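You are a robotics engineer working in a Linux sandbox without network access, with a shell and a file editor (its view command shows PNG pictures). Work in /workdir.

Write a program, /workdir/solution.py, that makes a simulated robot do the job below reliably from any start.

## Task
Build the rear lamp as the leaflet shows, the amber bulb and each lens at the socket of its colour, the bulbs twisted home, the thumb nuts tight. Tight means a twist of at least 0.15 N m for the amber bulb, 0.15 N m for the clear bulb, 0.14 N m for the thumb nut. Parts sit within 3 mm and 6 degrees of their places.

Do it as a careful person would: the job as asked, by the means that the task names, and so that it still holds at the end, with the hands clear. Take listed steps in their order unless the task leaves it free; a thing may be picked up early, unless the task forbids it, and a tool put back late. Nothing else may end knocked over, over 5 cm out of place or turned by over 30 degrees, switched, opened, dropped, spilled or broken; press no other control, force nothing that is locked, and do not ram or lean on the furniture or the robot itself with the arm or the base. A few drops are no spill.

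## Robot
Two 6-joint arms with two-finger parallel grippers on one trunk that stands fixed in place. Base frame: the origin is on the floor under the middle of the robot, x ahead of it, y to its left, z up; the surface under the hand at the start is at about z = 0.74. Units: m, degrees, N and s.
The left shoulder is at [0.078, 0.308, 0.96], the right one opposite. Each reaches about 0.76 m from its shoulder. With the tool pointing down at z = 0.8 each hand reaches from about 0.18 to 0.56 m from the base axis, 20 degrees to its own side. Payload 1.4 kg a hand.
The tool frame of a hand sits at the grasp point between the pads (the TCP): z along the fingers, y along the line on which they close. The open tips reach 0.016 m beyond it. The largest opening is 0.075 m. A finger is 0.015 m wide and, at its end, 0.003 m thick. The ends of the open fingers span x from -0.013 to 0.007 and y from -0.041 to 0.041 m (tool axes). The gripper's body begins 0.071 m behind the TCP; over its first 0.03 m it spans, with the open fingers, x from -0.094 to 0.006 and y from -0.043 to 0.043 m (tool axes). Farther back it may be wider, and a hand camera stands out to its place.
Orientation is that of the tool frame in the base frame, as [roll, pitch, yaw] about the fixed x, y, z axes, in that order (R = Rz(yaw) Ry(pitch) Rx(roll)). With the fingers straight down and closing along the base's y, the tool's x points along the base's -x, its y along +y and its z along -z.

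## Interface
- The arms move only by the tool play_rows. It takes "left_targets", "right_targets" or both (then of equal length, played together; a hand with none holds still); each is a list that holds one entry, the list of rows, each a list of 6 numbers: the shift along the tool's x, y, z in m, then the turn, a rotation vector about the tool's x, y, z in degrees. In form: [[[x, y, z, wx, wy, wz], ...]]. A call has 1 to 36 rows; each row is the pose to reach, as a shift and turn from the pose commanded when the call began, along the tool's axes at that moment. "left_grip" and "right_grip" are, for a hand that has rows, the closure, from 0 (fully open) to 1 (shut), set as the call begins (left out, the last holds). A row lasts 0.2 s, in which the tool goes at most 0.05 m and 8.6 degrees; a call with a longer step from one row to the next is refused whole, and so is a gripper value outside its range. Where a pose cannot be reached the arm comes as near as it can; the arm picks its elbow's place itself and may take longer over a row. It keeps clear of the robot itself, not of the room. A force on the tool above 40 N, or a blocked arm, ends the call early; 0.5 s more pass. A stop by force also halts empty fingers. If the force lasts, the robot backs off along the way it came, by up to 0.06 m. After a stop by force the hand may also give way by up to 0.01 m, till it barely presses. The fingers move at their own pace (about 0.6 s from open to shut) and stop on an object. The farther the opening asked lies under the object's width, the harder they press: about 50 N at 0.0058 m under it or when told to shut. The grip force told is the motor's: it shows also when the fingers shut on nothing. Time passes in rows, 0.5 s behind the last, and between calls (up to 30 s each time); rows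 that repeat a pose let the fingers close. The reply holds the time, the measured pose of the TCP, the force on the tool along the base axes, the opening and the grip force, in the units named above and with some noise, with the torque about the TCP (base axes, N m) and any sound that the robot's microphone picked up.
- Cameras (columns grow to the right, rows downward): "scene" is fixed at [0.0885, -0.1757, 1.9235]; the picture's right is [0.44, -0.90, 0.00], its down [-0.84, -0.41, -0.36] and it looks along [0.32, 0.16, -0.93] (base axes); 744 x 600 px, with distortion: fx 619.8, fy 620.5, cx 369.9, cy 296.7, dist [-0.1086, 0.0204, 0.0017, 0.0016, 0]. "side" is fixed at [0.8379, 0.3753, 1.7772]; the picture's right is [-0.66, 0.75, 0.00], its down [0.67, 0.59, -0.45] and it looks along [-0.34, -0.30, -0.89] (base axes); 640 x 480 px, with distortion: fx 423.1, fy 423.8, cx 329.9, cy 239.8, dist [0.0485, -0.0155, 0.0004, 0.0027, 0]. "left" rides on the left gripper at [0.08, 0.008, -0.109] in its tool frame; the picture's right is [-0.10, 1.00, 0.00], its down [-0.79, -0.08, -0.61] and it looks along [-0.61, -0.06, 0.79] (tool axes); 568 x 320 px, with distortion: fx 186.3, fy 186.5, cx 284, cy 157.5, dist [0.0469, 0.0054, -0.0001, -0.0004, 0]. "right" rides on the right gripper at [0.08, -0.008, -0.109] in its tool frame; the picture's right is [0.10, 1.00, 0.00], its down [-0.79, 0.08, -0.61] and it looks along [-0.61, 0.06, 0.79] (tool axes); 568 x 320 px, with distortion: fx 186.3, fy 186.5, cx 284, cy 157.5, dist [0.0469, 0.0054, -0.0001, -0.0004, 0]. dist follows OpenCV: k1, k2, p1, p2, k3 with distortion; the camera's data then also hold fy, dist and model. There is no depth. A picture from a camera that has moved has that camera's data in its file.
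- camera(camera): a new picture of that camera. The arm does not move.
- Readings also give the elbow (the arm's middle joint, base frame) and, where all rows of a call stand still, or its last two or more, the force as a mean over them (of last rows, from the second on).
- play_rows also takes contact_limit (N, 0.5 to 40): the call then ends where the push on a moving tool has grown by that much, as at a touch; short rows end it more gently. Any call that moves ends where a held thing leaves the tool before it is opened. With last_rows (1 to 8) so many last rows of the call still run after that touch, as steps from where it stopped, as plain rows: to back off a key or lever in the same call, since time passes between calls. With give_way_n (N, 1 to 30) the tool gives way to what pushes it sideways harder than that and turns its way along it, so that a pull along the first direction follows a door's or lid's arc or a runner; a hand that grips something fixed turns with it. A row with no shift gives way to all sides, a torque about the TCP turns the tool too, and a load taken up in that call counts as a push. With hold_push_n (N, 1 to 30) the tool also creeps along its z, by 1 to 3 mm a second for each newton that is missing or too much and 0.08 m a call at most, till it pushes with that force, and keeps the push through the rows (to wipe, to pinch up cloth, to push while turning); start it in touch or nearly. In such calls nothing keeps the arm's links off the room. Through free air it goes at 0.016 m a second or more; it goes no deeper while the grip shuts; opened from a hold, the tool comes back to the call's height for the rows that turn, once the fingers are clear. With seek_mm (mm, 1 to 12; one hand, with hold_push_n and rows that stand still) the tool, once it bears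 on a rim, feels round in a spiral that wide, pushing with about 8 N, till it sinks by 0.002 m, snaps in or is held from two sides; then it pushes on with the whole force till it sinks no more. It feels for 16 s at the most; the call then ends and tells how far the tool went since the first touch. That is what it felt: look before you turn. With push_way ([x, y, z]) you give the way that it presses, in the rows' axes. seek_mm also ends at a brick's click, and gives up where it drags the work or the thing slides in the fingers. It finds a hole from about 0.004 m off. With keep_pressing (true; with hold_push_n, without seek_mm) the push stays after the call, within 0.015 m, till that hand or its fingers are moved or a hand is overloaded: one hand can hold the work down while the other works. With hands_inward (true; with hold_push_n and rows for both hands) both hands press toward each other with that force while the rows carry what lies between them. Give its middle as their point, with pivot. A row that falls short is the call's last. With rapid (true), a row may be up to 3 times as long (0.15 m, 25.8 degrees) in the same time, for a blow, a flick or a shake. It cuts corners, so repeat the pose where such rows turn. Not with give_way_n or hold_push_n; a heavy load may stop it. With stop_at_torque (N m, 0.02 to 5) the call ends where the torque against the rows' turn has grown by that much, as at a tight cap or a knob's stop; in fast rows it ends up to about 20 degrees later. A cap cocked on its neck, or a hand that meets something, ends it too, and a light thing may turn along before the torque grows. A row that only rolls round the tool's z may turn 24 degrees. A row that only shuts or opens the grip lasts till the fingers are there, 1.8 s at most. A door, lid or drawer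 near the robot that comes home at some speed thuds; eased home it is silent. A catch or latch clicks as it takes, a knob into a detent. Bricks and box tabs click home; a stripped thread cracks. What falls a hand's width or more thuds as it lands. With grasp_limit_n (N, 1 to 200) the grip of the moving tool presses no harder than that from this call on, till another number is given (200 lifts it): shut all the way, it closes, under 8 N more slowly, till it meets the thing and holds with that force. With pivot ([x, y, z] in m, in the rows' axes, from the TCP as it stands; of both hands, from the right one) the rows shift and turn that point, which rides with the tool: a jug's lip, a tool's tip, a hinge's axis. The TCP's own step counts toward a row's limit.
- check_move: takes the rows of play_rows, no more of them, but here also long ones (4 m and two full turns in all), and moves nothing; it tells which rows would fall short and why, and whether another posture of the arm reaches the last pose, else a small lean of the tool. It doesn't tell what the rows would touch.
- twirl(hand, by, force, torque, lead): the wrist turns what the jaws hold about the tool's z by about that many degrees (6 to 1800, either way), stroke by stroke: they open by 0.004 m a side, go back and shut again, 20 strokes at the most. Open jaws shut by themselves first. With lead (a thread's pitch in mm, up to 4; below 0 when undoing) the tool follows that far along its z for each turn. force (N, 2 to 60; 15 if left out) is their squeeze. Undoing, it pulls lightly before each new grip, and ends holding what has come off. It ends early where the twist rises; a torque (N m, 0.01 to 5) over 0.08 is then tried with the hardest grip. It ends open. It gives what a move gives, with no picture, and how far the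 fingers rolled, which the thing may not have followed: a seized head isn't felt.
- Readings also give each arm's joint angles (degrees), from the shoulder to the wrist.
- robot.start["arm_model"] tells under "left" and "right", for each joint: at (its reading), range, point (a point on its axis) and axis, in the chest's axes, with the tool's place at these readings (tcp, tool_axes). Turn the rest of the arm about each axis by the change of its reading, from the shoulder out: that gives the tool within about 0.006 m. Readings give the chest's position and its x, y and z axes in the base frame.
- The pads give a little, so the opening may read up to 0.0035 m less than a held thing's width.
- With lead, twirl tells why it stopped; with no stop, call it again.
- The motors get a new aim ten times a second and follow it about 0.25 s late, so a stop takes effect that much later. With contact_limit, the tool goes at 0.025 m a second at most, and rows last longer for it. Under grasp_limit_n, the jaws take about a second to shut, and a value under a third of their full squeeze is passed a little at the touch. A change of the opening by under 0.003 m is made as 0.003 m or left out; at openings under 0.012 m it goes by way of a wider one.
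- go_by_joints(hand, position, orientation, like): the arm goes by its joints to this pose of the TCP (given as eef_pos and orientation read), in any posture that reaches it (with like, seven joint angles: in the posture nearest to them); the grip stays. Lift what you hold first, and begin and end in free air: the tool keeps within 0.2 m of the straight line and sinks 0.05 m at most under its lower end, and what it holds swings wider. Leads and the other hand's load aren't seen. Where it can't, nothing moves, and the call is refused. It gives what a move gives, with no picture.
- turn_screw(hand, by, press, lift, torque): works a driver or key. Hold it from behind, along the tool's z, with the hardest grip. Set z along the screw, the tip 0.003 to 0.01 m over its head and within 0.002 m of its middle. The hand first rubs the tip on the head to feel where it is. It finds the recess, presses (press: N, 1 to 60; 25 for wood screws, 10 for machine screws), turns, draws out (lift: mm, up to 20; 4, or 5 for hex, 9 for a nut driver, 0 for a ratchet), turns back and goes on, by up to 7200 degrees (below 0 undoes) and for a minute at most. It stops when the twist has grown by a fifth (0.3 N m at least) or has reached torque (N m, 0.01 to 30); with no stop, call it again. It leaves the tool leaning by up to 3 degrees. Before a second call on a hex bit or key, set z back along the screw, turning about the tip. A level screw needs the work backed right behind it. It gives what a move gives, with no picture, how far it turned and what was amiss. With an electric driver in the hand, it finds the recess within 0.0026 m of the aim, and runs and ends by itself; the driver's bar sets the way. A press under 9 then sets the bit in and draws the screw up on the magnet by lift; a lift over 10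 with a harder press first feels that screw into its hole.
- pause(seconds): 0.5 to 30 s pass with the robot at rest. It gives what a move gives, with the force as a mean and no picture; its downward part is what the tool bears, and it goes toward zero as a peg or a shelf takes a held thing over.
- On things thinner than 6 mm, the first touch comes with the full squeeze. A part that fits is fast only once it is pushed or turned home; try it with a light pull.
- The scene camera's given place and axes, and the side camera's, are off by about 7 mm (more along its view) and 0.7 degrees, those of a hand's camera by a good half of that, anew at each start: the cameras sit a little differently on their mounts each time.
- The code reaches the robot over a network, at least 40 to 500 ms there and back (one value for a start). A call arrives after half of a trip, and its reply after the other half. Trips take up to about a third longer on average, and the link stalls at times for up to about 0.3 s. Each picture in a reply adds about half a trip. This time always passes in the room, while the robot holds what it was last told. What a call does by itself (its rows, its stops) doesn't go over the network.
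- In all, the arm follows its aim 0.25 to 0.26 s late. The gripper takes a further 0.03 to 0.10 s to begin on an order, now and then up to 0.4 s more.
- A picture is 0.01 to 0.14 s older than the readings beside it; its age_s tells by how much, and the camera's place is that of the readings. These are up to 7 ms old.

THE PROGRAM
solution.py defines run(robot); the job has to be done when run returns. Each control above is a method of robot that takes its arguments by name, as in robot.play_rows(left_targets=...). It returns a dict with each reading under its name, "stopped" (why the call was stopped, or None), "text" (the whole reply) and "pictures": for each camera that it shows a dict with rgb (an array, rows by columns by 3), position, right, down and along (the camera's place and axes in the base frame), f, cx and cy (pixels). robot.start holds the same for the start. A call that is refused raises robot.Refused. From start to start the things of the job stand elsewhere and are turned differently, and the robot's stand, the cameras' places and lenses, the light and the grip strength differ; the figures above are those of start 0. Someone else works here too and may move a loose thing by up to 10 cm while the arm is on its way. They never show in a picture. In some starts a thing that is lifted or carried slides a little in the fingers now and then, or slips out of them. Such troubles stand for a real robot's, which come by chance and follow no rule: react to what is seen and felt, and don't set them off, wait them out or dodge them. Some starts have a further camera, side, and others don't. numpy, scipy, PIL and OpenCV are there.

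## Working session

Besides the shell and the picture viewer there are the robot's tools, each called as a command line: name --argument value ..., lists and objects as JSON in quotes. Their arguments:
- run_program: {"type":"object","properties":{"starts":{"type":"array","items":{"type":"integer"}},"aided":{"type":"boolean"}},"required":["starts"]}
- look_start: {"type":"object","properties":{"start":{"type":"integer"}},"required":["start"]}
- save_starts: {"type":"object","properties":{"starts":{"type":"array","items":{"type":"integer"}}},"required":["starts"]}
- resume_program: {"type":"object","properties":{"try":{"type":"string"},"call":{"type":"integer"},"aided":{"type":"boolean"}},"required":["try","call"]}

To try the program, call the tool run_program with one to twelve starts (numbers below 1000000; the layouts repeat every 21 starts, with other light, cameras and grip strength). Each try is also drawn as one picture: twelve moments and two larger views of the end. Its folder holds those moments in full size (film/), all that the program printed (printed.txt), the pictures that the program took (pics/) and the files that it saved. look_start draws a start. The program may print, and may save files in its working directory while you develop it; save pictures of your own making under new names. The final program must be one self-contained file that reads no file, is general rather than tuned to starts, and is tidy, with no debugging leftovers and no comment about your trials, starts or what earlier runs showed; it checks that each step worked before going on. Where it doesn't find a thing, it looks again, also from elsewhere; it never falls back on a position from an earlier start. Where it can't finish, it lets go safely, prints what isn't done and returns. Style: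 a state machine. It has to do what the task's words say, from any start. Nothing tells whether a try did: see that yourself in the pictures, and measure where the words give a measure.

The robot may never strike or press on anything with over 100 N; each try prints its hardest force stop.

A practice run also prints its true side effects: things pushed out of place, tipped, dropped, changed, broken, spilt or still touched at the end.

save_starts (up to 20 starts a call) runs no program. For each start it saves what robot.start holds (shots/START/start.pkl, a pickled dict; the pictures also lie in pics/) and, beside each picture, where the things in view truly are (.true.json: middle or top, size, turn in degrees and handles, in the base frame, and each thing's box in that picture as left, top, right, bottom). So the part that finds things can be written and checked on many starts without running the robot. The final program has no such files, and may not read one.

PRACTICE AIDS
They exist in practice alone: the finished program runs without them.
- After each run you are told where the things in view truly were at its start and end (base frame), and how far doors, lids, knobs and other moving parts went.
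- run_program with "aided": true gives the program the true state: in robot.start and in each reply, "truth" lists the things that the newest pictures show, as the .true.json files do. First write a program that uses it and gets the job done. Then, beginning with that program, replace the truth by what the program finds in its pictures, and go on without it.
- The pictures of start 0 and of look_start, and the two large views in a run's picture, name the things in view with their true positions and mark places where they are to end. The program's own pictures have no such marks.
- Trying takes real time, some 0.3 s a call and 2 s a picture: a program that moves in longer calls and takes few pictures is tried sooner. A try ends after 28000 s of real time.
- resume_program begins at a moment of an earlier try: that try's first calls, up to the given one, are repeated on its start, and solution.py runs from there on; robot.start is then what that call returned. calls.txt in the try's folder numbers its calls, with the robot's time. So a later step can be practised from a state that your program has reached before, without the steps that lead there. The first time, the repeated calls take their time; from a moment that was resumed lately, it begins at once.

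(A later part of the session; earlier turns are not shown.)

```bash
cd /workdir && cat src/p8_job.py src/p6b_drag.py
```

```text
# ---------------------------------------------------------------- the job as a state machine

State = enum.Enum("State", "START CALIBRATE SURVEY INSPECT CHOOSE HAUL FETCH FIT CHECK TURN RECOVER FINISH GIVE_UP END")


class Job:
    """Each state is the method of its name, and returns the next state."""
    MOST_STEPS, MOST_SETBACKS, MOST_PULLS = 600, 24, 9

    def __init__(self, robot):
        self.world = w = World(robot)
        self.hands = Hands(w)
        self.steps = [w.reflectors, w.bulbs, [w.seal], w.lenses, [w.bezel], w.nuts]
        self.parts = [part for step in self.steps for part in step]
        self.item, self.calibrated, self.housing_placed = None, False, False
        self.count, self.setbacks, self.pulls, self.fits_left = 0, 0, 0, 0

    def run(self):
        state = State.START
        while state is not State.END:
            state = self.step(state)

    def step(self, state):
        self.count += 1
        if state in (State.CHOOSE, State.SURVEY) and self.count > self.MOST_STEPS:
            return State.GIVE_UP
        try:
            return getattr(self, state.name.lower())()
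        except (Trouble, self.world.arms[0].robot.Refused) as trouble:
            print(f"{state.name.lower()}: {trouble}")
            self.setbacks += 1
            return State.RECOVER if self.setbacks <= self.MOST_SETBACKS else State.GIVE_UP

    def start(self):
        for arm in self.world.arms:
            self.hands.park(arm)
            if not any(self.world.learn_mount(arm) for _ in range(2)):
                print(f"the {arm.hand} camera's mount is taken as given")
        return State.CALIBRATE

    def calibrate(self):
        """Both hands look at the long parts from several sides, which tells how their joints are off."""
        w, hands = self.world, self.hands
        hands.park()
        long = [w.housing, w.seal, w.bezel]
        for camera in w.cameras:
            if any(item.status == Status.LOST for item in long):
                w.survey(camera)
        for arm in w.arms:
            seen = sorted((t for t in long if t.status > Status.LOST), key=lambda t: norm(t.middle() - ARM_BASE[arm.hand]))
            hits = 0
            for item in sorted(seen[:2], key=lambda t: t is w.bezel):
                for distance, turn in ((0.16, 0), (0.12, rad(40) * SIDE[arm.hand] * (-1) ** hits)):
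                    hands.view(item.middle(), distance, turn, [arm])
                    hits += w.observe(arm, w.picture(arm), item)
            if hits < 2:
                for item in long:
                    item.status = Status.LOST
                raise Trouble(f"the {arm.hand} camera did not find the long parts")
        w.rests = {plate: Rest(w.belief, plate) for plate in (w.seal, w.bezel) if plate.status > Status.LOST}
        self.calibrated = True
        hands.park()
        w.survey(w.cameras[0])
        return State.SURVEY

    def survey(self):
        """Looks for what is lost: with the fixed cameras, then with the hands from all over the bench."""
        w, hands = self.world, self.hands

        def missing():
            return any(item.status == Status.LOST for item in [w.housing] + self.parts)

        for camera in w.cameras:
            if missing():
                hands.park()
                w.survey(camera)
        front, right, left = w.edges
        for y, x in itertools.product(np.linspace(left - 0.15, right + 0.15, 4), (front + 0.1, front + 0.3)):
            if missing():
                hands.view(np.array([x, y, BENCH]), 0.2)
                w.look(hands.arm)
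                w.survey(hands.arm)
        if missing():
            w.false_hits.clear()
        return State.CHOOSE

    def inspect(self):
        """Takes a close look at a thing whose place is known only roughly, and at others like it nearby."""
        w, hands, item = self.world, self.hands, self.item
        for turn in np.roll(rad([0, 50, -50]), self.setbacks):
            hands.view(item.middle(), 0.06 + item.shape.radius / 2, turn)
            view = w.look(hands.arm)
            for other in [item] + [t for t in w.small_parts if t is not item]:
                if other is item or (other.status == Status.SPOTTED and view.shows(other.cloud()).all()
                                     and norm(other.middle() - view.T[:3, 3]) < 0.24):
                    w.identify(hands.arm, view, other)
            if item.status >= Status.KNOWN and (item is not w.housing or item.sockets):
                return State.CHOOSE
        if item in w.small_parts:
            w.false_hits.append((item.name, item.cloud()))
        item.status = Status.LOST
        return State.SURVEY

    def choose(self):
        """Picks the first thing that is still to do, in the leaflet's order."""
        w = self.world
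        if not self.calibrated:
            return State.CALIBRATE
        unsure = [item for item in [w.housing] + self.parts if item.status == Status.SPOTTED]
        if unsure:
            hand = (self.hands.arm or w.arms[0]).T[:3, 3]
            self.item = min(unsure, key=lambda item: (item is not w.housing, norm(item.middle() - hand)))
            return State.INSPECT
        step = next((step for step in self.steps if any(part.status < Status.DONE for part in step)), None)
        if step is None:
            return State.FINISH
        self.item = max((part for part in step if part.status < Status.DONE), key=lambda part: part.status)
        if Status.LOST in (w.housing.status, self.item.status):
            self.setbacks += 3
            return State.SURVEY if self.setbacks <= self.MOST_SETBACKS else State.GIVE_UP
        if self.item.status == Status.SEATED and not self.item.most_turn:
            return State.CHECK
        if not self.housing_placed:
            return State.HAUL
        return State.TURN if self.item.status == Status.SEATED else State.FETCH

    def haul(self):
        """Makes one step of bringing the long parts within easy reach: draws a plate nearer, clears a small part
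        away, or pulls at a stud."""
        haul = Haul(self.world)
        for plate, holds in haul.plates:
            if not (holds or plate.fallen) and plate.moves < 2:
                plate.moves += 1
                self.hands.draw_near(plate)
                return State.CHOOSE
        way, blockers = haul.plan()
        if not way or self.pulls >= self.MOST_PULLS:
            self.housing_placed = True
            return State.CHOOSE
        swept = [at_places(HOUSING.cloud * 1.15, passed).reshape(-1, 3) for _, _, passed in way]
        if not blockers:
            self.pulls += 1
            self.hands.pull(*way[0][:2])
        elif not any(self.move_away(part, swept) for part in blockers):
            raise Trouble("the way of the housing cannot be cleared")
        return State.CHOOSE

    def move_away(self, part, keep_out=(), goal=None, onward=HOPELESS, lenient=False):
        way = Planner(self.world, part, lenient=lenient).relay(part, goal, keep_out, onward)
        if way and self.hands.pick_up(part, way):
            part.moves += 1
            self.hands.set_down(way.goal)
        return way is not None

    def fetch(self):
        """Picks up the handiest part of this step, or first puts it where it is handier. One that has strayed onto
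        the housing goes first."""
        w = self.world
        loose = [part for step in self.steps if self.item in step for part in step if part.status == Status.KNOWN]
        astray = [part for part in loose if w.housing.is_under(part)]
        tasks = [(part, x, part.at_release(w.housing, x)) for part in astray or loose for x in w.seats(part)]
        for lenient in (False, True):
            best, limit = None, HOPELESS
            for part, x, goal in tasks:
                way = Planner(w, part, lenient=lenient).transfer(part, goal, limit)
                if way:
                    best, limit = (part, x, way), way.cost
            if best:
                self.item, self.item.seat_x, way = best
                onward = way.cost - 4 - 3 * self.item.moves
                if onward > 3 and self.move_away(self.item, (), way.goal, onward, lenient):
                    return State.CHOOSE
                self.fits_left = 2 * self.hands.pick_up(self.item, way)
                return State.FIT if self.fits_left else State.CHOOSE
            if (any(self.move_away(part, (), goal, lenient=lenient) for part, _, goal in tasks)
                    or not lenient and any(self.clear_for(*task) for task in tasks)
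                    or any(self.move_away(part, lenient=lenient) for part in loose if part.is_toppled() and part.moves < 6)):
                return State.CHOOSE
        self.housing_placed, self.item.status, self.setbacks = False, Status.SPOTTED, self.setbacks + 3
        raise Trouble(f"there is no way to bring the {self.item.name} to its seat")

    def clear_for(self, part, _, goal):
        """Moves a small part away that keeps the hand from this one, or from its seat."""
        w = self.world
        others = [t for t in w.small_parts if t is not part and t.status == Status.KNOWN]
        planner = Planner(w, part, *others)
        way = planner.transfer(part, goal) or planner.relay(part, goal)
        if way is None:
            return False
        hand = apply(part.T @ way.spin @ way.grip.tool, gripper_cloud(round(part.opening / MM)))
        keep_out = [hand[hand[:, 2] < BENCH + 0.07], part.cloud(), apply(way.goal, part.shape.cloud * 2)]
        floor = Floor(keep_out)
        near = sorted(others, key=lambda t: floor.room(t.cloud()).min())
        return any(self.move_away(t, keep_out) for t in near if floor.room(t.cloud()).min() < 0.02)

    def fit(self):
        self.fits_left -= 1
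        self.hands.fit([(0, 0), (-1, 0), (1, 0)] if self.fits_left else [(0, 0), (0, 1), (0, -1), (-2, 0), (2, 0)])
        self.fits_left = 0
        return State.CHOOSE

    def check(self):
        """Looks whether a part that was let go sits in its seat; a plate, or a part that hangs, is rubbed in."""
        w, hands, part = self.world, self.hands, self.item
        for turn in rad([0, 40, -40]):
            hands.view(part.middle(), 0.06 + part.shape.radius / 3, turn, hands.arm and [hands.arm])
            w.housing.loosen(spread(0.5, 0.02, 0.02, 0.2))
            view = w.look(hands.arm, w.housing)
            w.identify(hands.arm, view, w.housing)
            seated = w.sight(hands.arm, view, part)
            astray = w.sight(hands.arm, view, part, Stance(part.T, spread(3, 8, 6, 2), 0))
            sits = seated.good(max(0.55, astray.fit - 0.2 if part.pressed else astray.fit - 0.15))
            sits = sits and part.distance_to(seated.T) < SEAT_TOLERANCE
            hangs = astray.good(max(0.65, seated.fit)) and SEAT_TOLERANCE < part.distance_to(astray.T) < 0.035
            hangs = hangs and gap(part.T, astray.T)[2] > -4 * MM
            if sits and (part.pressed or not isinstance(part, Plate)):
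                w.take_in(hands.arm, view, part, seated)
                w.tick_off(part)
                return State.CHOOSE
            if part.may_be_rubbed() and (sits or hangs):
                part.nudges += 1
                part.pressed = hands.rub_in(part, astray.T if hangs else part.T)
                w.housing.loosen(spread(2, 0.02, 0.02, 1))
                return State.CHECK
        w.doubt(part)
        raise Trouble(f"the {part.name} is not seated")

    def turn(self):
        w, part = self.world, self.item
        stroke = Planner(w, part).stroke(part, pose(p=part.over_seat(w.housing, 0)[:3, 3]))
        if stroke is None:
            self.housing_placed = False
            raise Trouble(f"no hand can turn the {part.name}")
        self.hands.turn_home(part, *stroke)
        return State.CHOOSE

    def recover(self):
        """Frees the hand and lifts it. What it held is put down, or is looked for where it fell."""
        w, hands, arm = self.world, self.hands, self.hands.arm
        if arm:
            w.mishaps.append((arm, arm.T))
            if w.housing.status == Status.KNOWN and norm(arm.T[:3, 3] - w.housing.middle()) < 0.18:
                w.housing.status = Status.SPOTTED
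            if not (arm.held and hands.still_holds()):
                self.fits_left = 0
                arm.open(min(arm.width + 14 * MM, OPENING))
            if arm.T[2, 3] < BENCH + 0.13:
                hands.rise()
            if arm.held:
                hands.see_held(w.look(arm))
                if self.fits_left > 0:
                    return State.FIT
                hands.put_aside()
        w.housing.loosen(spread(2, 0.02, 0.02, 1))
        return State.SURVEY if self.calibrated else State.CHOOSE

    def finish(self):
        self.hands.park()
        print("The lamp is built.")
        return State.END

    def give_up(self):
        arm = self.hands.arm
        for action in (self.recover, lambda: arm and arm.open(OPENING), self.hands.park):
            try:
                action()
            except (Trouble, self.world.arms[0].robot.Refused) as trouble:
                print(f"give up: {trouble}")
        print("Not done:", ", ".join(part.name for part in self.parts if part.status < Status.DONE))
        return State.END


def run(robot):
    Job(robot).run()
# ---------------------------------------------------------------- planning where the housing goes

def place_of(T):
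    return np.array([T[0, 3], T[1, 3], heading(T[:3, 0])])


def trailed(places, stud, pull):
    """Where the housing gets to when a stud is pulled by a vector: its other stud follows like a trailer's axle."""
    way, length = np.arctan2(pull[..., 1], pull[..., 0]), norm(pull, axis=-1)
    flip = np.where(stud > 0, 0, np.pi)
    off = 2 * np.arctan(np.tan(wrap(places[..., 2] + flip - way) / 2) * np.exp(-length / np.ptp(STUDS)))
    before, after = places[..., 2], way + off - flip
    return np.stack([places[..., 0] + pull[..., 0] + stud * (np.cos(before) - np.cos(after)),
                     places[..., 1] + pull[..., 1] + stud * (np.sin(before) - np.sin(after)), after], -1)


class Haul:
    """Plans pulls at the studs that bring the housing to where the hands can turn its bulbs and nuts."""
    AXES = np.array([(x, 0, 0) for x in np.r_[STUDS, SOCKETS]])
    DISCS = np.array([(x, y, 0) for x in np.linspace(-0.128, 0.128, 7) for y in (-0.015, 0.015)]
                     + [(0.108, 0.029, 0), (-0.108, -0.029, 0)])
    PULLS = np.array([(s * np.cos(a), s * np.sin(a)) for a in rad(np.arange(0, 360, 15))
                      for s in (0.025, 0.05, 0.08, 0.11, 0.15, 0.2, 0.26)])
    PULL_COST, CLEARING_COST = 1.2, 1.5

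    def __init__(self, world):
        self.world, self.here, self.planner = world, place_of(world.housing.T), Planner(world)
        loose = [t for t in world.things(world.housing) if t.parent is None]
        self.small = [t for t in loose if t in world.small_parts]
        self.floor = Floor([t.cloud() for t in loose if t not in self.small])
        self.bases = np.array([apply(arm.foot(arm.errors), ARM_BASE[arm.hand])[:2] for arm in world.arms])
        self.plates = [(plate, self.holds(plate)) for plate in (world.seal, world.bezel) if plate.parent is None]

    def holds(self, plate):
        """The grips in which a plate can be picked up: cost, arm and tool."""
        planner = Planner(self.world, plate, self.world.housing, *self.small)
        found = [(grip.cost + planner.cheapest(arm, plate.T @ plate.spins @ grip.tool, plate.opening)[0], arm, grip.tool)
                 for arm in self.world.arms for grip in plate.grips]
        return [hold for hold in found if hold[0] < np.inf]

    def reach(self, P):
        return norm(P[..., None, :2] - self.bases, axis=-1)

    def awkwardness(self, places):
        """How hard the work on the housing is at each of the places."""
        axes = at_places(self.AXES, places)
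        cost = np.interp(self.reach(axes).min(-1), (0.18, 0.25, 0.45, 0.48, 0.51, 0.54, 0.9), (5, 0, 0, 0.4, 2, 6, 20))
        cost = cost.sum(-1) + 0.6 * ramp(axes[:, :2, 0] - self.world.edges[0], 0.07, 0.015).sum(-1)
        for plate, holds in self.plates:
            if holds:
                goals = np.array([on_bench(*place, plate.aim) for place in places])[:, None] @ END_FOR_END
                ways = np.min([hold + self.planner.strain(arm, goals @ tool).min(1) for hold, arm, tool in holds], 0)
                cost += np.minimum(ways - min(hold[0] for hold in holds), 10)
        return cost

    def nearness(self, places):
        """How far the housing keeps from fixed things and from the front edge, and from each small part."""
        fixed = self.floor.room(at_places(self.DISCS, places)).min(-1) - 0.025
        edge = at_places(self.AXES[:2], places)[..., 0].min(-1) - self.world.edges[0] - 0.012
        d = np.array([t.middle()[:2] for t in self.small]).reshape(-1, 2) - places[..., None, :2]
        c, s = np.cos(places[..., 2:]), np.sin(places[..., 2:])
        out = np.maximum(np.abs([c * d[..., 0] + s * d[..., 1], c * d[..., 1] - s * d[..., 0]])
                         - np.reshape((0.128, 0.02), (2,) + (1,) * places.ndim), 0)
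        return np.minimum(fixed, edge), norm(out, axis=0) - 0.025 - np.array([t.shape.radius for t in self.small])

    def plan(self):
        """The pulls as (stud, vector), the places passed, and the small parts in their way."""
        room, rooms = self.nearness(self.here)
        tightest, nearest = min(room - 3 * MM, 4 * MM), np.minimum(rooms - 3 * MM, 12 * MM)
        beam = [(0.0, self.here, np.zeros(len(self.small), bool), [])]
        best = (self.awkwardness(self.here[None])[0], beam[0])
        moves = [(stud, pull) for stud in STUDS for pull in self.PULLS]
        studs, pulls = (np.array(column) for column in zip(*moves))
        for _ in range(4):
            grown = {}
            for cost, place, blockers, way in beam:
                start = at_places(self.AXES[:2], place)[(studs > 0).astype(int), :2]
                ends = self.reach(np.array([start, start + pulls]))
                reach = np.where(ends.min(0) > 0.22, ends.max(0), np.inf).min(-1)
                push = -(pulls * (start - place[:2])).sum(1) / STUDS[1]
                passed = trailed(place, studs[:, None], pulls[:, None] * np.linspace(0.125, 1, 8)[:, None])
                room, rooms = self.nearness(passed)
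                hit = blockers | (rooms < nearest).any(1)
                costs = (cost + self.PULL_COST + self.CLEARING_COST * (hit.sum(1) - blockers.sum()) + 2 * norm(pulls, axis=1)
                         + 2 * ramp(reach, 0.58, 0.67) + 15 * np.maximum(push, 0) + 2 * ramp(room, 0.022, 0).mean(1))
                for i in np.nonzero((reach < 0.67) & (push < 0.09) & (room.min(1) > tightest) & (costs < best[0]))[0]:
                    key = tuple(np.round(passed[i, -1] / (0.02, 0.02, 0.12)))
                    if key not in grown or costs[i] < grown[key][0]:
                        grown[key] = costs[i], passed[i, -1], hit[i], way + [(*moves[i], passed[i])]
            if not grown:
                break
            nodes = list(grown.values())
            totals = np.array([node[0] for node in nodes]) + self.awkwardness(np.array([node[1] for node in nodes]))
            beam = [nodes[i] for i in np.argsort(totals)[:80]]
            best = min(best, (totals.min(), beam[0]), key=lambda option: option[0])
        _, _, blockers, way = best[1]
        return way, [t for t, hit in zip(self.small, blockers) if hit]
```

```bash
cd /workdir && cat src/p7_hands.py
```

```text
# ---------------------------------------------------------------- what the hands do

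PARKED_SWING = rad(90)
PADS = np.array([0, 0, 10 * MM])
SWING = np.sin(np.arange(1, 16) * np.pi / 5)
CROSS = np.vstack([np.outer(SWING, axis) for axis in np.eye(3)[:2]])
TIGHT, SNUG, RUBBING = 0.27, 0.19, 0.08


class Hands:
    """The skills. One arm at a time is out over the bench; the other waits at the side."""

    def __init__(self, world):
        self.world, self.arm = world, None

    def park(self, arm=None):
        arm, self.arm = arm or self.arm, None
        if arm:
            way = Planner(self.world, arm.held).route(arm, np.r_[arm.q[0], FOLDED[1:]])
            arm.travel(way + [np.r_[SIDE[arm.hand] * PARKED_SWING, FOLDED[1:]]], 0.22)

    def go(self, arm, T, opening=None):
        goal = arm.reading_for(T)
        if np.isnan(goal).any():
            raise Trouble(f"the {arm.hand} arm cannot reach that far")
        if arm is not self.arm:
            self.park()
            self.arm = arm
            arm.travel([np.r_[np.clip(goal[0], -rad(45), rad(45)), FOLDED[1:]]], 0.22)
        if opening is not None and abs(arm.width - opening) > 2 * MM:
            arm.open(opening)
        arm.travel(Planner(self.world, arm.held).route(arm, goal), 0.12 if arm.held else 0.2)

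    def rise(self, height=0.05):
        arm = self.arm
        if np.isnan(arm.reading_for(shift(z=height) @ arm.T)).any():
            arm.travel([arm.q + RAISE * height / 0.08], 0.06)
        else:
            arm.glide(shift(z=height) @ arm.T, free=False)

    def view(self, point, distance, turn=0.0, arms=None):
        """Brings a camera, with open fingers, to where it sees a point well."""
        self.go(*Planner(self.world).viewpoint(point, distance, turn, arms), OPENING)

    def expect(self, item):
        """Looks at a thing that has to be in view, and gives the picture."""
        item.loosen(spread(0.4, 0.02, 0.02, 0.15))
        view = self.world.look(self.arm, item)
        if not self.world.identify(self.arm, view, item):
            item.status = Status.SPOTTED
            raise Trouble(f"the {item.name} is not where it was")
        return view

    def see_held(self, view):
        """Fits the held part to a picture, where it was gripped or, if it has slid in the fingers, near there."""
        arm, part = self.arm, self.arm.held
        carry = lever(part.T[:3, 3] - apply(arm.T, PADS)) @ part.axes()
        slide = carry @ np.diag(np.r_[np.array([3, 0.3, 3]) * MM, rad([1, 4, 1]) * part.swivel] ** 2) @ carry.T
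        part.loosen(slide / 40)
        self.world.observe(arm, view, part, [Stance(part.T, slide, 0.15)], sure=0.6)

    def still_holds(self):
        """Squeezes again, and tells whether the part is still there."""
        arm = self.arm
        part, arm.held = arm.held, None
        arm.shut(part.force)
        if arm.width > arm.held_width / 2:
            arm.held = part
        else:
            self.world.note_fall(part)
        return arm.held is not None

    # Carrying

    def pick_up(self, part, way):
        """Tells whether the part is held; it is left alone if it turns out to lie otherwise than planned for."""
        arm = way.arm

        def tool(height=0.0):
            return shift(z=height) @ part.T @ way.spin @ way.grip.tool

        planned = tool()
        self.go(arm, tool(0.05), way.opening)
        for height in (0.022, 0.0):
            self.expect(part)
            change = gap(planned, tool())
            if norm(change[:3]) > 8 * MM or norm(change[3:]) > rad(10):
                self.rise(0.03)
                return False
            arm.glide(tool(height), 0.04, free=height > 0)
        part.status = Status.SPOTTED
        arm.settle(tool(), 2 * MM, 2.5 * MM)
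        if gap(tool(), arm.T)[2] > 6 * MM:
            raise Trouble(f"the fingers did not get down to the {part.name}")
        if apply(tool(), TIP)[:, 2].min() < BENCH + 1.5 * MM:
            arm.sink(tool(-3 * MM)[2, 3])
        arm.shut(part.force)
        if not part.widths[0] < arm.width < part.widths[1]:
            part.fallen = True
            raise Trouble(f"the grip on the {part.name} is {arm.width / MM:.0f} mm wide")
        local = inv(arm.T) @ part.T @ way.spin
        local[1, 3] -= apply(local, way.grip.tool[:3, 3])[1]
        carry = lever(arm.T[:3, :3] @ (local[:3, 3] - PADS))
        part.put(arm.T @ local, carry @ part.in_hand @ carry.T, arm)
        part.status, part.nudges, part.misses, part.pressed = Status.KNOWN, 0, 0, False
        arm.held, arm.held_width = part, arm.width
        self.rise()
        self.see_held(self.world.picture(arm))
        return True

    def end_spin(self, goal, lenient=True):
        """The spin in which the held part can best be brought to a pose; unless lenient, only with ease."""
        arm, part = self.arm, self.arm.held
        planner = Planner(self.world, part, lenient=lenient)
        cost, i = planner.cheapest(arm, goal @ part.spins @ inv(part.local), part.release)
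        return part.spins[i] if cost < (np.inf if lenient else 4) else None

    def let_go(self, T, cov, parent=None):
        part = self.arm.held
        part.put(T, cov, parent)
        self.arm.open(part.release if parent else part.opening)
        self.rise()

    def set_down(self, goal):
        arm, part, spin = self.arm, self.arm.held, self.end_spin(goal)
        if spin is None:
            raise Trouble(f"there is no way to put the {part.name} down")
        self.go(arm, shift(z=0.04) @ goal @ spin @ inv(part.local))
        self.see_held(self.world.look(arm))
        arm.glide(shift(z=-2 * MM) @ goal @ spin @ inv(part.local), 0.04, free=False)
        if isinstance(part, Lens) and abs(goal[2, 2]) < 0.7:
            self.fold_down(part)
            goal = part.upright(0, 0)
        part.status = Status.SPOTTED
        self.let_go(shift(*gap(goal @ spin, part.T)[:2]) @ goal, spread(2.5, 0.3, 0.3, 3))
        if not self.world.identify(arm, self.world.look(arm, part), part):
            part.fallen = True

    def fold_down(self, lens):
        """A lens that is held on edge by its flange swivels upright in a light grip, as that edge drags on the bench."""
        arm = self.arm
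        arm.shut(12)
        back = -unit(lens.T[:3, 2] * (1, 1, 0))
        arm.glide(shift(z=-4 * MM) @ arm.T, 0.03, free=False)
        arm.glide(moved(arm.T, np.r_[(45 * back - 20 * UP) * MM, 0.4 * np.cross(UP, arm.T[:3, 2])]), 0.03, free=False)

    def put_aside(self):
        """Puts the held part down: a plate on its rest, any other at a free spot clear of the housing."""
        part, housing = self.arm.held, self.world.housing
        if isinstance(part, Plate):
            goals = [self.world.rests[part].T @ shift(0, y * MM, part.raised) for y in (0, 20, -20)]
        else:
            around = apply(housing.T, box((-200, 200), (-90, 90), (0, 0)))
            spots = Planner(self.world, part).free_spots(part, [around])
            spots.sort(key=lambda spot: spot[0] + 5 * norm(spot[1] - part.middle()[:2]))
            goals = [T for _, (x, y) in spots for T in part.set_downs(x, y)]
        options = (T for lenient in (False, True) for T in goals if self.end_spin(T, lenient) is not None)
        self.set_down(next(options, goals[0]))

    def slide(self, T, offsets):
        """Slides the tool through those offsets from a pose that it can reach."""
        path = self.arm.reading_for(np.array([shift(*offset) for offset in offsets]) @ T)
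        self.arm.follow([self.arm.q] + [q for q in path if not np.isnan(q).any()], free=False)

    def stir(self, T, radius):
        """Slides the tool from a pose out to a circle, round it, and back."""
        a = np.linspace(0, 3 * np.pi, 16)[1:]
        r = radius * np.minimum(np.minimum(a, 3 * np.pi - a) / (np.pi / 2), 1)
        self.slide(T, zip(r * np.cos(a), r * np.sin(a)))

    def fit(self, offsets):
        """Lowers the held part into its seat, and lets go. The offsets to try are steps along and across the way
        in which its place is least sure."""
        arm, part, housing = self.arm, self.arm.held, self.world.housing
        spin = self.end_spin(part.at_release(housing))
        if spin is None:
            raise Trouble(f"there is no way to bring the {part.name} to its seat")

        def tool(height):
            return shift(*beyond) @ part.over_seat(housing, height) @ spin @ inv(part.local)

        beyond = np.zeros(3)
        self.go(arm, tool(part.hover + 0.035))
        self.see_held(self.expect(housing))
        enter = self.hook_in if isinstance(part, Reflector) else self.feel_in
        for step in offsets:
            arm.glide(tool(part.hover), 0.04)
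            view = self.world.look(arm, housing)
            self.world.observe(arm, view, housing)
            self.see_held(view)
            housing.loosen(spread(0.7, 0.02, 0.02, 0.3))
            beyond = np.r_[self.world.unsure_ways(part, housing) @ step, 0]
            beyond *= part.catch * (1 + 0.8 * ramp(sight_slope(arm, arm.T), -0.6, -0.3))
            if enter(part, tool):
                if part.aim < part.mouth - 10 * MM:
                    arm.glide(shift(z=tool(part.aim)[2, 3] - arm.T[2, 3]) @ arm.T, 0.03, free=False)
                part.status, part.turned = Status.SEATED, 0.0
                return self.let_go(part.over_seat(housing, part.seat), part.in_seat, housing)
            self.rise(part.hover - part.mouth)
        raise Trouble(f"the {part.name} does not go in")

    def feel_in(self, part, tool):
        """Sinks the hovering part a little past the mouth of its seat, and stirs it there while it is caught.
        A nut sinks too little on its stud to feel that, so it is always stirred, and then looked at."""
        arm, is_nut = self.arm, isinstance(part, Nut)
        arm.settle(tool(part.hover), 0.9 * MM)
        for probe in map(tool, part.probes):
            arm.sink(probe[2, 3])
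            # An arm that bears on something creeps outward.
            centre = shift(*outward(arm, probe) * -1.5 * MM + UP * MM) @ probe
            for radius in (3 * MM, 5 * MM):
                if is_nut or gap(probe, arm.T)[2] > 3.5 * MM:
                    self.stir(centre, radius)
            if is_nut:
                self.see_held(self.world.look(arm))
                miss = gap(part.over_seat(self.world.housing, part.aim), part.T)
                part.misses += 1
                return norm(miss[:2]) < (1.3 + 0.2 * min(part.misses, 5)) * MM and 0 < miss[2] < 8 * MM
            if gap(probe, arm.T)[2] > 4 * MM:
                return False
        return True

    def hook_in(self, part, tool):
        """A reflector fits its socket closely: it is set down tilted and a little short, slid outward until
        the low edge of its hole meets the socket, and then set straight."""
        arm, mouth = self.arm, (tool(part.mouth) @ part.local)[:3, 3]
        out = outward(arm, tool(part.mouth))

        def tilted(tilt, beyond, over):
            turn = pose(rot(np.cross(out, UP) * rad(tilt)), mouth + (out * beyond + UP * over) * MM)
            return turn @ pose(p=-mouth) @ tool(part.mouth)

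        tilt = next((t for t in (9, 6, 3) if posture_cost(arm, tilted(t, 0, 0), 0) < np.inf), 0)
        arm.glide(tilted(tilt, -3, 7), 0.03)
        arm.settle(tilted(tilt, -3, 7), 1.2 * MM)
        path = [(-3, over) for over in (5, 2, -1, -3)] + [(-3 + 8 * t, -4 - 2 * t) for t in np.linspace(0, 1, 7)]
        arm.follow([arm.reading_for(tilted(tilt, *point)) for point in path], free=False)
        if part.T[2, 3] > mouth[2] - 1.5 * MM:
            return False
        arm.glide(tilted(0, 0, -10), 0.025, free=False)
        return part.T[2, 3] < mouth[2] - 4 * MM

    def rub_in(self, part, hanging):
        """Presses a part that may hang as given into its seat. Tells whether it was down at all its points."""
        points = sorted(part.presses, key=lambda point: -apply(hanging, point)[2])
        return all([self.press(part, point, apply(hanging, point) - apply(part.T, point)) for point in points[:1]]
                   + [self.press(part, point, np.zeros(3)) for point in points[1:]])

    def press(self, part, point, off):
        """Sets the shut fingertips on a point that is off as given, and rubs it to and fro across its place,
        where it can drop in. Tells whether it is down."""
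        poses = np.array([pinch_above(apply(part.T, point), pitch, yaw)
                          for pitch in (0, 15, 30) for yaw in rad(np.arange(0, 360, 15))])
        planner = Planner(self.world, part, lenient=True)
        ways = [(*planner.cheapest(arm, shift(z=2 * MM) @ poses, 0), arm) for arm in self.world.arms]
        cost, i, arm = min(ways, key=lambda way: way[0] + (way[2] is not self.arm))
        if cost == np.inf:
            return True
        self.go(arm, shift(*off + UP * 0.035) @ poses[i], 0)
        self.world.look(arm)
        arm.glide(shift(*off[:2], -2 * MM) @ poses[i], 0.03, free=False)
        way = heading(-off if norm(off[:2]) > 3 * MM else self.world.housing.T[:3, 1])
        centre = shift(*outward(arm, poses[i]) * -3 * MM) @ poses[i]
        height = gap(poses[i], arm.T)[2]
        for turn in rad([0, 45, 90]):
            if height > 2 * MM or turn == 0 and isinstance(part, Plate):
                self.slide(centre, part.rub * CROSS @ rot_z(way + turn).T + UP * (height - 5.5 * MM))
                arm.glide(shift(z=-2 * MM) @ centre, 0.03, free=False)
                height = gap(poses[i], arm.T)[2]
        self.rise()
        return height < 3.5 * MM

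    # Turning

    def turn_home(self, part, arm, pitch, first, last):
        """Turns a bulb or a nut clockwise, stroke by stroke, until it is tight."""
        housing = self.world.housing

        def tool(yaw):
            return pose(p=part.over_seat(housing, 0)[:3, 3]) @ part.turn_grip(pitch, yaw)

        def swing(start, end, free):
            count = int(np.ceil(abs(end - start) / rad(7.5)))
            arm.follow([arm.reading_for(tool(yaw)) for yaw in np.linspace(start, end, count + 1)[1:]], free)

        first = min(first, (first + last) / 2 + rad(part.most_turn) / 4)
        self.go(arm, shift(z=0.05) @ tool(first), part.turn_opening)
        self.expect(housing)
        arm.glide(tool(first), 0.04)
        for stroke in itertools.takewhile(lambda _: part.turned <= part.most_turn, itertools.count()):
            if stroke % 3 == 0:
                self.expect(housing)
            yaw, torque, snug = first - rad(7), 0.0, 0
            swing(first, yaw, True)
            idle = arm.moment[2]
            arm.shut(50)
            if not part.widths[0] < arm.width < part.widths[1]:
                self.world.doubt(part, arm.width < part.widths[0])
                raise Trouble(f"the grip on the seated {part.name} is {arm.width / MM:.0f} mm wide")
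            while yaw > last and torque < TIGHT and snug < 4:
                step = 4 if torque > RUBBING else np.clip(part.easy_turn - part.turned, 14, 75)
                step = min(rad(step), yaw - last + 1e-6)
                swing(yaw, yaw - step, False)
                yaw, part.turned, torque = yaw - step, part.turned + deg(step), arm.moment[2] - idle
                snug = snug + 1 if torque > SNUG else 0
            arm.open(part.turn_opening)
            housing.loosen(spread(1, 0.02, 0.02, 0.4 if torque < RUBBING else 3))
            if torque >= TIGHT or snug >= 4:
                self.world.tick_off(part)
                return self.rise()
            swing(yaw, first, True)
        self.world.doubt(part, True)
        raise Trouble(f"the {part.name} does not get tight")

    # Hauling

    def draw_near(self, plate):
        """Hooks the shut fingertips into a hole of a plate that lies too far to be gripped, and draws it nearer."""
        planner = Planner(self.world, plate, lenient=True)

        def tool(arm, x, pitch):
            hole = plate.T @ shift(x, 0, -5 * MM)
            return pinch_above(hole[:3, 3] - outward(arm, hole) * 8 * MM, pitch, heading(outward(arm, hole)))

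        ways = list(itertools.product(self.world.arms, SOCKETS, range(0, 61, 3)))
        costs = [planner.cheapest(way[0], tool(*way)[None], 0)[0] for way in ways]
        if min(costs) == np.inf:
            raise Trouble(f"the {plate.name} lies out of reach")
        arm, *_ = way = ways[np.argmin(costs)]
        self.go(arm, shift(z=0.04) @ tool(*way), 0)
        self.expect(plate)
        plate.status, back = Status.SPOTTED, plate.T[:3, 1] * -np.sign(plate.T[:3, 1] @ outward(arm, plate.T))
        arm.glide(tool(*way), 0.04, free=False)
        for distance in (45 * MM, 35 * MM):
            arm.glide(shift(*back * distance) @ tool(*way), 0.03, free=False)
        plate.put(shift(*back * 20 * MM) @ plate.T, spread(10, 0.3, 0.2, 6))
        self.rise()
        self.view(plate.middle(), 0.14, arms=[arm])
        self.expect(plate)
        self.world.rests[plate].lay_under(plate)

    def pull(self, stud, pull):
        """Pinches a stud and draws the housing along the bench by it."""
        world, housing = self.world, self.world.housing
        planner = Planner(world, housing)
        height = 44 * MM if world.bezel.parent is housing else 36 * MM
        steps = [shift(*pull * t) for t in np.linspace(0, 1, 5)]

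        def tool(pitch, yaw):
            return pinch_above(apply(housing.T, (stud, 0, height)), pitch, yaw)

        options = []
        for arm, pitch, turn in itertools.product(world.arms, range(0, 56, 5), rad([0, -30, 30])):
            yaw = heading(apply(housing.T, (stud, 0, 0)) + np.r_[pull / 2, 0] - ARM_BASE[arm.hand]) + turn
            poses = np.array(steps) @ tool(pitch, yaw)
            cost = planner.strain(arm, poses).max() + (pitch / 35) ** 2 + abs(turn)
            options.append((cost + max(planner.crowding(T, 0.02) for T in poses) if cost < 9 else np.inf, arm, pitch, yaw))
        cost, arm, pitch, yaw = min(options, key=lambda option: option[0])
        if cost == np.inf:
            raise Trouble("no hand can pull the housing")
        before = housing.T
        self.go(arm, shift(z=0.05) @ tool(pitch, yaw), 36 * MM)
        self.expect(housing)
        if norm(gap(before, housing.T)[:2]) > 0.01:
            return
        arm.glide(tool(pitch, yaw), 0.04, free=False)
        arm.shut(20)
        if not 2 * MM < arm.width < 22 * MM:
            raise Trouble("the fingers missed the stud")
        start, held = tool(pitch, yaw), arm.T
        housing.status = Status.SPOTTED
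        try:
            arm.glide(steps[-1] @ start, 0.05, free=False)
            short = pull - gap(held, arm.T)[:2]
            if 6 * MM < norm(short) < 0.03:
                arm.glide(shift(*short) @ steps[-1] @ start, 0.04, free=False)
        finally:
            housing.put(on_bench(*trailed(place_of(housing.T), stud, gap(held, arm.T)[:2])), spread(6, 0.3, 0.1, 4))
        arm.open(30 * MM)
        self.rise()
```

```bash
cd /workdir && cat src/p5a_parts.py
```

```text
# ---------------------------------------------------------------- the things of the job

class Status(enum.IntEnum):
    LOST = 0        # its place is unknown
    SPOTTED = 1     # found by its colour and plan
    KNOWN = 2       # its outline was fitted in a picture from nearby
    SEATED = 3      # in the lamp
    DONE = 4        # in the lamp, and checked or turned home


def turns(count, span=2 * np.pi):
    return [rot_z(a) for a in np.arange(count) * span / count]


ALL_ROUND = np.array([pose(R) for R in turns(36)])
END_FOR_END = np.array([pose(R) for R in turns(2)])
SEAT_TOLERANCE = 3.5 * MM

# A way to hold a part: the tool's pose in the part's frame.
Grip = collections.namedtuple("Grip", "tool cost")
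# A way in which a part may lie, with its covariance; the unusual ones must fit better by their handicap.
Stance = collections.namedtuple("Stance", "T cov handicap")


def pinch(point, pitch, depth, yaw=0.0):
    """The tool, leant by pitch degrees, with a point between its pads and depth short of their tips."""
    return pose(pointing_down(yaw, rad(pitch), yaw), point) @ shift(z=depth - FINGER[0, 0])


def pinch_above(point, pitch, yaw=0.0):
    """As pinch, with the lowest corner of the tips at the height of the point."""
    G = pinch(point, pitch, 4 * MM, yaw)
    return shift(z=point[2] - apply(G, TIP)[:, 2].min()) @ G


def grips_over(height, pitches, cost):
    return [Grip(pinch_above((0, 0, height), pitch), cost(pitch)) for pitch in pitches]


def capsized_grips(shape, height):
    """Grips on a part that lies upside down, with the tips at a height over what it lies on."""
    flip = pose(rot_y(np.pi), UP * shape.z[-1])
    return [Grip(flip @ tool, cost) for tool, cost in grips_over(height, range(-55, 56, 5), lambda p: 1 + (p / 40) ** 2)]


class Item(Thing):
    """A thing that is looked for on the bench, by its stuff and by its section at a height."""
    stuff, section, raised, least_fit, size_doubt, fallen = "other", 0.0, 0.0, 0.55, 1e-4, False
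    headings = turns(45, np.pi)
    doubt = spread(5, 0.3, 0.1, 2)

    def __init__(self, belief, name, shape, extras=()):
        super().__init__(belief, name, shape, extras)
        self.status = Status.LOST

    def resting(self, R, x, y, floor=0.0):
        """Its pose with the axes R, its middle over x, y and its lowest point at the height floor."""
        p = (x, y, 0) - R @ self.shape.centre
        return pose(R, (p[0], p[1], BENCH + floor - (self.shape.cloud @ R[2]).min()))

    def spot(self, overview, world):
        poses = [self.resting(R, 0, 0, self.raised) for R in self.headings]
        return overview.find(self.stuff, self.shape, poses, self.raised + self.section)

    def stances(self, world):
        return [Stance(self.T, spread(30, 0.1, 0.1, 8), 0.15)]

    def read(self, view):
        """Takes from a picture, to which its outline was fitted, what the outline does not tell."""


class Leaflet(Item):
    """A sheet that leans back from its foot."""
    SLOPE = pose(rot_y(rad(-59)))

    def __init__(self, belief):
        super().__init__(belief, "leaflet", LEAFLET_FOOT, [(LEAFLET_SHEET, self.SLOPE @ shift(LEAFLET_SHEET.half[0]))])

    def spot(self, overview, world):
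        across, up = np.linspace(-0.2, 0.2, 9), (0.008, 0.04, 0.1, 0.17, 0.25)
        sheet = apply(self.SLOPE, [(s, y, 0) for s in up for y in across])
        beside = apply(self.SLOPE, [(s, y, 0) for s in up[:4] for y in (-0.225, 0.225)])
        before = np.array([(-0.01, y, 0) for y in across])
        front, right, left = world.edges
        best, reach = np.array([front + 0.45, (right + left) / 2, 0]), np.array([0.25, 0.45, rad(24)])
        for counts in ((37, 61, 13), (11, 11, 9)):
            places = best + reach * np.stack(np.meshgrid(*[np.linspace(-1, 1, n) for n in counts]), -1).reshape(-1, 3)
            inside, *outside = (overview.mean(self.stuff, P, places) for P in (sheet, beside, before))
            scores = inside - np.mean(outside, 0)
            best, reach = places[scores.argmax()], reach * 3 / counts
        return scores.max(), on_bench(*best)


class Block(Item):
    stuff, section = "wood", 6 * MM


class Rest(Item):
    """The rack that a plate lies on at the start."""

    def __init__(self, belief, plate):
        super().__init__(belief, f"rest of the {plate.name}", REST_SPINE,
                         [(REST_BAR, shift(x)) for x in (-0.115, -0.037, 0.037, 0.115)])
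        self.status = Status.KNOWN
        self.lay_under(plate)

    def lay_under(self, plate):
        self.put(shift(z=-plate.raised) @ plate.T, spread(0.1, 0.1, 0.01, 0.01))


class Housing(Item):
    stuff, section = "black", 20 * MM

    def __init__(self, belief):
        glands = [(GLAND, spin @ shift(0.108, 0.047, 0.004)) for spin in END_FOR_END]
        super().__init__(belief, "housing", HOUSING,
                         glands + [(SOCKET, shift(x)) for x in SOCKETS] + [(STUD, shift(x)) for x in STUDS])
        self.sockets, self.fitted = {}, []

    @property
    def least_fit(self):
        """Plates and lenses have play in their seats, so the outline of the whole fits less well."""
        return 0.45 if any(isinstance(part, Plate) for part in self.fitted) else 0.55

    def features(self):
        plates = [part for part in self.fitted if isinstance(part, Plate)]
        fitted = [(part.shape, part.local) for part in self.fitted if part not in plates[:-1]]
        if plates:
            return [(SEALED.get(shape, shape), offset) for shape, offset in self.pieces()[:1] + fitted]
        return self.pieces() + [(FITTED.get(shape, shape), offset) for shape, offset in fitted]

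    def spot(self, overview, world):
        top = next((plate for plate in (world.bezel, world.seal) if plate.parent is self), None)
        if top is None:
            score, T = super().spot(overview, world)
        else:
            poses = [on_bench(0, 0, heading(R[:, 0]), top.seat) for R in self.headings]
            score, T = overview.find(top.stuff, top.shape, poses, top.seat + top.section)
            T = shift(z=-top.seat) @ T
        return score, T @ END_FOR_END[int(T[:3, 0] @ self.T[:3, 0] < 0)]

    def is_under(self, part):
        return (np.abs(apply(inv(self.T), part.middle())[:2]) < self.shape.half).all()

    def read(self, view):
        """Tells the colour of each socket, if the picture shows all three."""
        rings = [apply(self.T, circle(9.3 * MM, 26.5 * MM, 0, x)[:, :3]) for x in SOCKETS]
        if not self.sockets and all(view.shows(ring).mean() > 0.7 for ring in rings):
            pixels = [np.round(view.project(ring[view.shows(ring)])).astype(int) for ring in rings]
            r, g, b = np.log([view.rgb[u[:, 1], u[:, 0]].mean(0) + 4 for u in pixels]).T
            clear = np.argmin(r - b)
            red, amber = sorted({0, 1, 2} - {clear}, key=lambda i: g[i] - b[i])
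            self.sockets = {"amber": SOCKETS[amber], "red": SOCKETS[red], "clear": SOCKETS[clear]}


class Part(Item):
    """A loose part of the lamp. Heights are those of its foot over the bench, when it is over its seat: it hovers
    for a last look, is caught at the mouth if it is off, which is felt for at the probes, and is aimed down to aim.
    presses are points to rub it in by. One that is tippy or may have fallen can lie in more ways."""
    headings, spins = turns(1), ALL_ROUND
    tippy, side_tilt, steady_tilt = False, 90, 20
    rescue_grips, swivel, details = [], 2, []
    presses, rub, most_nudges, catch = (), 0.0, 0, 2.5 * MM
    in_hand, in_seat = spread(1.2, 0.8, 1.5, 1.5), spread(0.8, 0.6, 1, 0.1)
    seat_x, most_turn, turned, nudges, misses, moves, pressed = 0.0, 0, 0.0, 0, 0, 0, False

    @property
    def grips(self):
        return self.usual_grips + (self.rescue_grips if self.fallen or self.is_toppled() else [])

    def features(self):
        return self.pieces() + [(shape, np.eye(4)) for shape in self.details]

    def may_be_rubbed(self):
        return self.nudges < self.most_nudges

    def over_seat(self, housing, height, x=None):
        return housing.T @ shift(self.seat_x if x is None else x, 0, height)

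    def at_release(self, housing, x=None):
        return self.over_seat(housing, max(self.seat, self.aim) + 3 * MM, x)

    def upright(self, x, y, floor=0.0):
        return self.resting(np.eye(3), x, y, floor)

    def on_side(self, x, y, count, floor=0.0, least_tilt=0):
        return [self.resting(R @ rot_y(rad(max(self.side_tilt, least_tilt))), x, y, floor) for R in turns(count)]

    def is_toppled(self):
        return tilt_of(self.T) > rad(45)

    def righted(self, T):
        """The nearest pose on the bench from which it can be let go into its usual stance."""
        back = rot(unit(np.cross(T[:3, 2], UP)) * max(tilt_of(T) - rad(self.steady_tilt), 0))
        return self.resting(back @ T[:3, :3], *apply(T, self.shape.centre)[:2])

    def stance(self, T, cov, handicap):
        carry = lever(T[:3, 3] - apply(T, self.shape.centre))
        return Stance(T, carry @ cov @ carry.T, handicap)

    def stances(self, world):
        x, y, _ = self.middle()
        floors = world.floors(self)
        found = [self.stance(self.upright(x, y, floor), spread(7, 0.3, 0.2, 0.1), 0.03) for floor in floors]
        if world.may_lean(self):
            found.append(self.stance(self.upright(x, y, floors[-1]), spread(7, 5, 9, 0.1), 0.1))
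        for floor in floors if self.fallen or self.tippy else ():
            found += [self.stance(T, spread(7, 1, 3, 12), 0.05) for T in self.on_side(x, y, 12, floor)]
            found.append(self.stance(self.resting(rot_y(np.pi), x, y, floor), spread(7, 0.3, 0.2, 0.1), 0.05))
        return found

    def stances_at_seats(self, world):
        """In each seat nearby, and caught on its way in."""
        found = []
        for x in world.seats(self):
            seat = self.over_seat(world.housing, self.seat, x)
            if norm(seat[:2, 3] - self.middle()[:2]) < 0.04:
                lean = min(15, deg(8 * MM / self.shape.radius))
                found += [Stance(seat, self.in_seat, 0.0), self.stance(shift(z=0.01) @ seat, spread(4, 7, lean, 1), 0.1)]
        return found

    def set_downs(self, x, y):
        """Upright; a toppled part, which one grip may not turn so far, also atilt or on its side."""
        sides = self.on_side(x, y, 8, least_tilt=90 * (tilt_of(self.T) > rad(135))) if self.is_toppled() else []
        return [self.upright(x, y)] + [self.righted(T) for T in sides] + sides


class Reflector(Part):
    stuff, section, details, least_fit = "chrome", 26 * MM, [REFLECTOR_WALL], 0.48
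    tippy, side_tilt, steady_tilt = True, 62.5, 12
    usual_grips = grips_over(21.5 * MM, range(-45, 66, 5), lambda p: (p / 30) ** 2)
    rescue_grips = capsized_grips(REFLECTOR, 2 * MM)
    widths, opening, release, force = (46 * MM, 57 * MM), 68 * MM, 63 * MM, 50
    seat, hover, mouth, aim = 8 * MM, 40 * MM, 26.5 * MM, 7 * MM

    def __init__(self, belief):
        super().__init__(belief, "reflector", REFLECTOR)


class Bulb(Part):
    side_tilt, steady_tilt, size_doubt = 82, 90, 0.05
    usual_grips = [Grip(pinch((0, 0, GLOBE), p, 6 * MM), (p / 50) ** 2) for p in range(-130, 131, 5)]
    widths, opening, release, force = (20 * MM, 28 * MM), 40 * MM, 36 * MM, 30
    seat, hover, mouth, aim = 13 * MM, 36 * MM, 26.5 * MM, 10 * MM
    in_hand, probes = spread(1.2, 0.8, 1.2, 4), (19.5 * MM, 14.5 * MM)
    easy_turn, most_turn, turn_opening = 40, 260, 38 * MM

    def __init__(self, belief, colour):
        super().__init__(belief, f"{colour} bulb", BULB[colour])
        self.colour, self.details = colour, BULB_CAP[colour]
        self.stuff = "amber" if colour == "amber" else "grey"

    def spot(self, overview, world):
        found = [overview.find(self.stuff, self.shape, self.on_side(0, 0, 24), 11 * MM)]
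        holes = world.bulb_holes()
        if len(holes):
            found.append(overview.find(self.stuff, self.shape, [self.upright(0, 0, 4 * MM)], 4 * MM + GLOBE,
                                       lambda P: norm(P[..., None, :2] - holes, axis=-1).min(-1) < 7 * MM))
        return max(found, key=lambda option: option[0])

    def stances(self, world):
        x, y, _ = self.middle()
        found = [self.stance(T, spread(6, 0.4, 0.7, 12), 0.03)
                 for floor in world.floors(self) for T in self.on_side(x, y, 12, floor)]
        return found + [self.stance(self.upright(*hole, 4 * MM), spread(2.5, 1, 2, 0.1), 0.0)
                        for hole in world.bulb_holes() if norm(hole - (x, y)) < 0.035]

    def stances_at_seats(self, world):
        """Also fallen over in a reflector."""
        fallen = pose(rot_y(rad(44)), (12 * MM, 0, 43 * MM)) @ pose(p=-self.shape.centre)
        sockets = [world.housing.T @ shift(x) for x in SOCKETS]
        return super().stances_at_seats(world) + [
            self.stance(T @ pose(R) @ fallen, spread(2, 1.5, 4, 12), 0.0)
            for T in sockets if norm(T[:2, 3] - self.middle()[:2]) < 0.04 for R in turns(12)]

    def set_downs(self, x, y):
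        return self.on_side(x, y, 8)

    def turn_grip(self, pitch, yaw):
        return pinch((0, 0, self.seat + GLOBE), pitch, 6.5 * MM, yaw)


class Lens(Part):
    section, side_tilt, steady_tilt = 18 * MM, 104, 75
    usual_grips = grips_over(11 * MM, range(-20, 56, 5), lambda p: (p / 30) ** 2)
    rescue_grips = capsized_grips(LENS["red"], 29 * MM)
    widths, opening, release, force = (50 * MM, 68 * MM), 73 * MM, 67 * MM, 25
    seat, hover, mouth, aim = 32 * MM, 52 * MM, 40 * MM, 30 * MM
    presses, rub, most_nudges, probes = [(0, 0, 38 * MM)], 6 * MM, 3, (33 * MM,)

    def __init__(self, belief, colour):
        super().__init__(belief, f"{colour} lens", LENS[colour])
        self.colour = self.stuff = colour

    def set_downs(self, x, y):
        """It does not stay on its side, so a toppled one is set on edge, to be folded down towards x, y."""
        if not self.is_toppled():
            return [self.upright(x, y)]
        on_edge = [shift(*T[:2, 2] * 0.025) @ self.righted(T) for T in self.on_side(x, y, 12)]
        return on_edge + self.on_side(x, y, 4, least_tilt=179)


class Nut(Part):
    stuff, section, size_doubt, swivel = "black", 9 * MM, 0.03, 0.5
    usual_grips = grips_over(4 * MM, range(-10, 56, 5), lambda p: min((p / 18) ** 2, 8))
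    rescue_grips = grips_over(4 * MM, range(60, 91, 5), lambda p: 8) + capsized_grips(NUT, 3 * MM)
    widths, opening, release, force = (15 * MM, 22 * MM), 36 * MM, 30 * MM, 30
    seat, hover, mouth, aim = 48 * MM, 56 * MM, 49 * MM, 44 * MM
    in_hand, probes, catch = spread(1.5, 0.4, 0.7, 0.7), (44 * MM,), 1 * MM
    easy_turn, most_turn, turn_opening = 1800, 3400, 32 * MM

    def __init__(self, belief):
        super().__init__(belief, "thumb nut", NUT)

    def read(self, view):
        """Upside down it has much the same outline, but shows the dark hole of its thread."""
        rings = [self.middle() + circle(r * MM, 7 * MM, 0)[:, :3] for r in (1.2, 5.6)]
        if self.fallen and abs(self.T[2, 2]) > 0.9 and view.shows(rings[1]).all():
            hole, face = (np.median(sample(view.lab[..., 0], view.project(ring))) for ring in rings)
            if face - hole < 0.8 if self.is_toppled() else face - hole > 2.2:
                self.put(self.T @ pose(rot_y(np.pi), 2 * self.shape.centre), spread(1, 0.3, 0.2, 0.1))

    def turn_grip(self, pitch, yaw):
        return pinch_above((0, 0, self.seat - min(self.turned / 360, 6) * MM + 5 * MM), pitch, yaw)


class Plate(Part):
    """Is held by the web between two holes, and drops the last of its way, as the fingers cannot follow."""
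    headings, spins, raised = Item.headings, END_FOR_END, 17 * MM
    in_hand, in_seat = spread(1.5, 1, 1.5, 1.5), spread(0.8, 0.4, 0.08, 0.3)
    rub, most_nudges = 10 * MM, 16

    @staticmethod
    def web_grips(thickness, under, cost=0):
        """The tips reach so far under the plate, and the fingers cross it midway on the web."""
        grips, depth = [], under + thickness / 2
        edges = np.vstack([np.linspace(TIP[0], TIP[1], 40), np.linspace(TIP[0], (FINGER_FRONT, 0, -0.01), 40),
                           np.linspace(TIP[1], (FINGER[3, 1], 0, FINGER[3, 0]), 40)])
        for pitch, yaw in itertools.product(range(-30, 61, 3), (np.pi / 2, -np.pi / 2)):
            G = pinch_above((PITCH / 2 * MM, 0, -under), pitch, yaw)
            P = apply(G, edges)
            across = P[np.abs(P[:, 2] - P[:, 2].min() - depth) < 0.5 * MM, 1]
            grips.append(Grip(shift(y=-(across.min() + across.max()) / 2) @ G, cost + (pitch / 30) ** 2))
        return grips

    def stances(self, world):
        x, y, _ = self.middle()
        R = rot_z(heading(self.T[:3, 0]))
        level, leaning = [self.resting(R, x, y, self.raised)], [self.T]
        if self.fallen:
            level.append(self.resting(R, x, y))
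            leaning += [self.resting(R @ rot((rad(roll), 0, 0)), x, y, floor)
                        for roll, floor in ((0, 0.008), (0, 0.04), (-25, 0), (25, 0))]
        return ([Stance(T, spread(25, 0.3, 0.2, 8), 0.1) for T in level]
                + [Stance(T, spread(15, 10, 5, 8), 0.15) for T in leaning])

    def set_downs(self, x, y):
        return []


class Seal(Plate):
    stuff, section = "blue", 1 * MM
    usual_grips, rescue_grips = Plate.web_grips(SEAL.height, 6 * MM), Plate.web_grips(SEAL.height, -0.8 * MM, 2)
    widths, opening, release, force = (14 * MM, 29 * MM), 36 * MM, 27 * MM, 25
    seat, hover, mouth, aim = 30 * MM, 66 * MM, 49 * MM, 47 * MM
    presses, probes = [(x * MM, 0, SEAL.height) for x in (-PITCH / 2, PITCH / 2)], (47 * MM,)

    def __init__(self, belief):
        super().__init__(belief, "seal", SEAL)


class Bezel(Plate):
    stuff, section = "grey", 4 * MM
    usual_grips, rescue_grips = Plate.web_grips(BEZEL.height, 6 * MM), Plate.web_grips(BEZEL.height, -0.8 * MM, 2)
    widths, opening, release, force = (10 * MM, 25 * MM), 30 * MM, 20 * MM, 40
    seat, hover, mouth, aim = 36 * MM, 80 * MM, 70 * MM, 65 * MM
    presses, probes = [(x * MM, 0, BEZEL.height) for x in (-118, 118)], (65 * MM,)

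    def __init__(self, belief):
        super().__init__(belief, "bezel", BEZEL)
```

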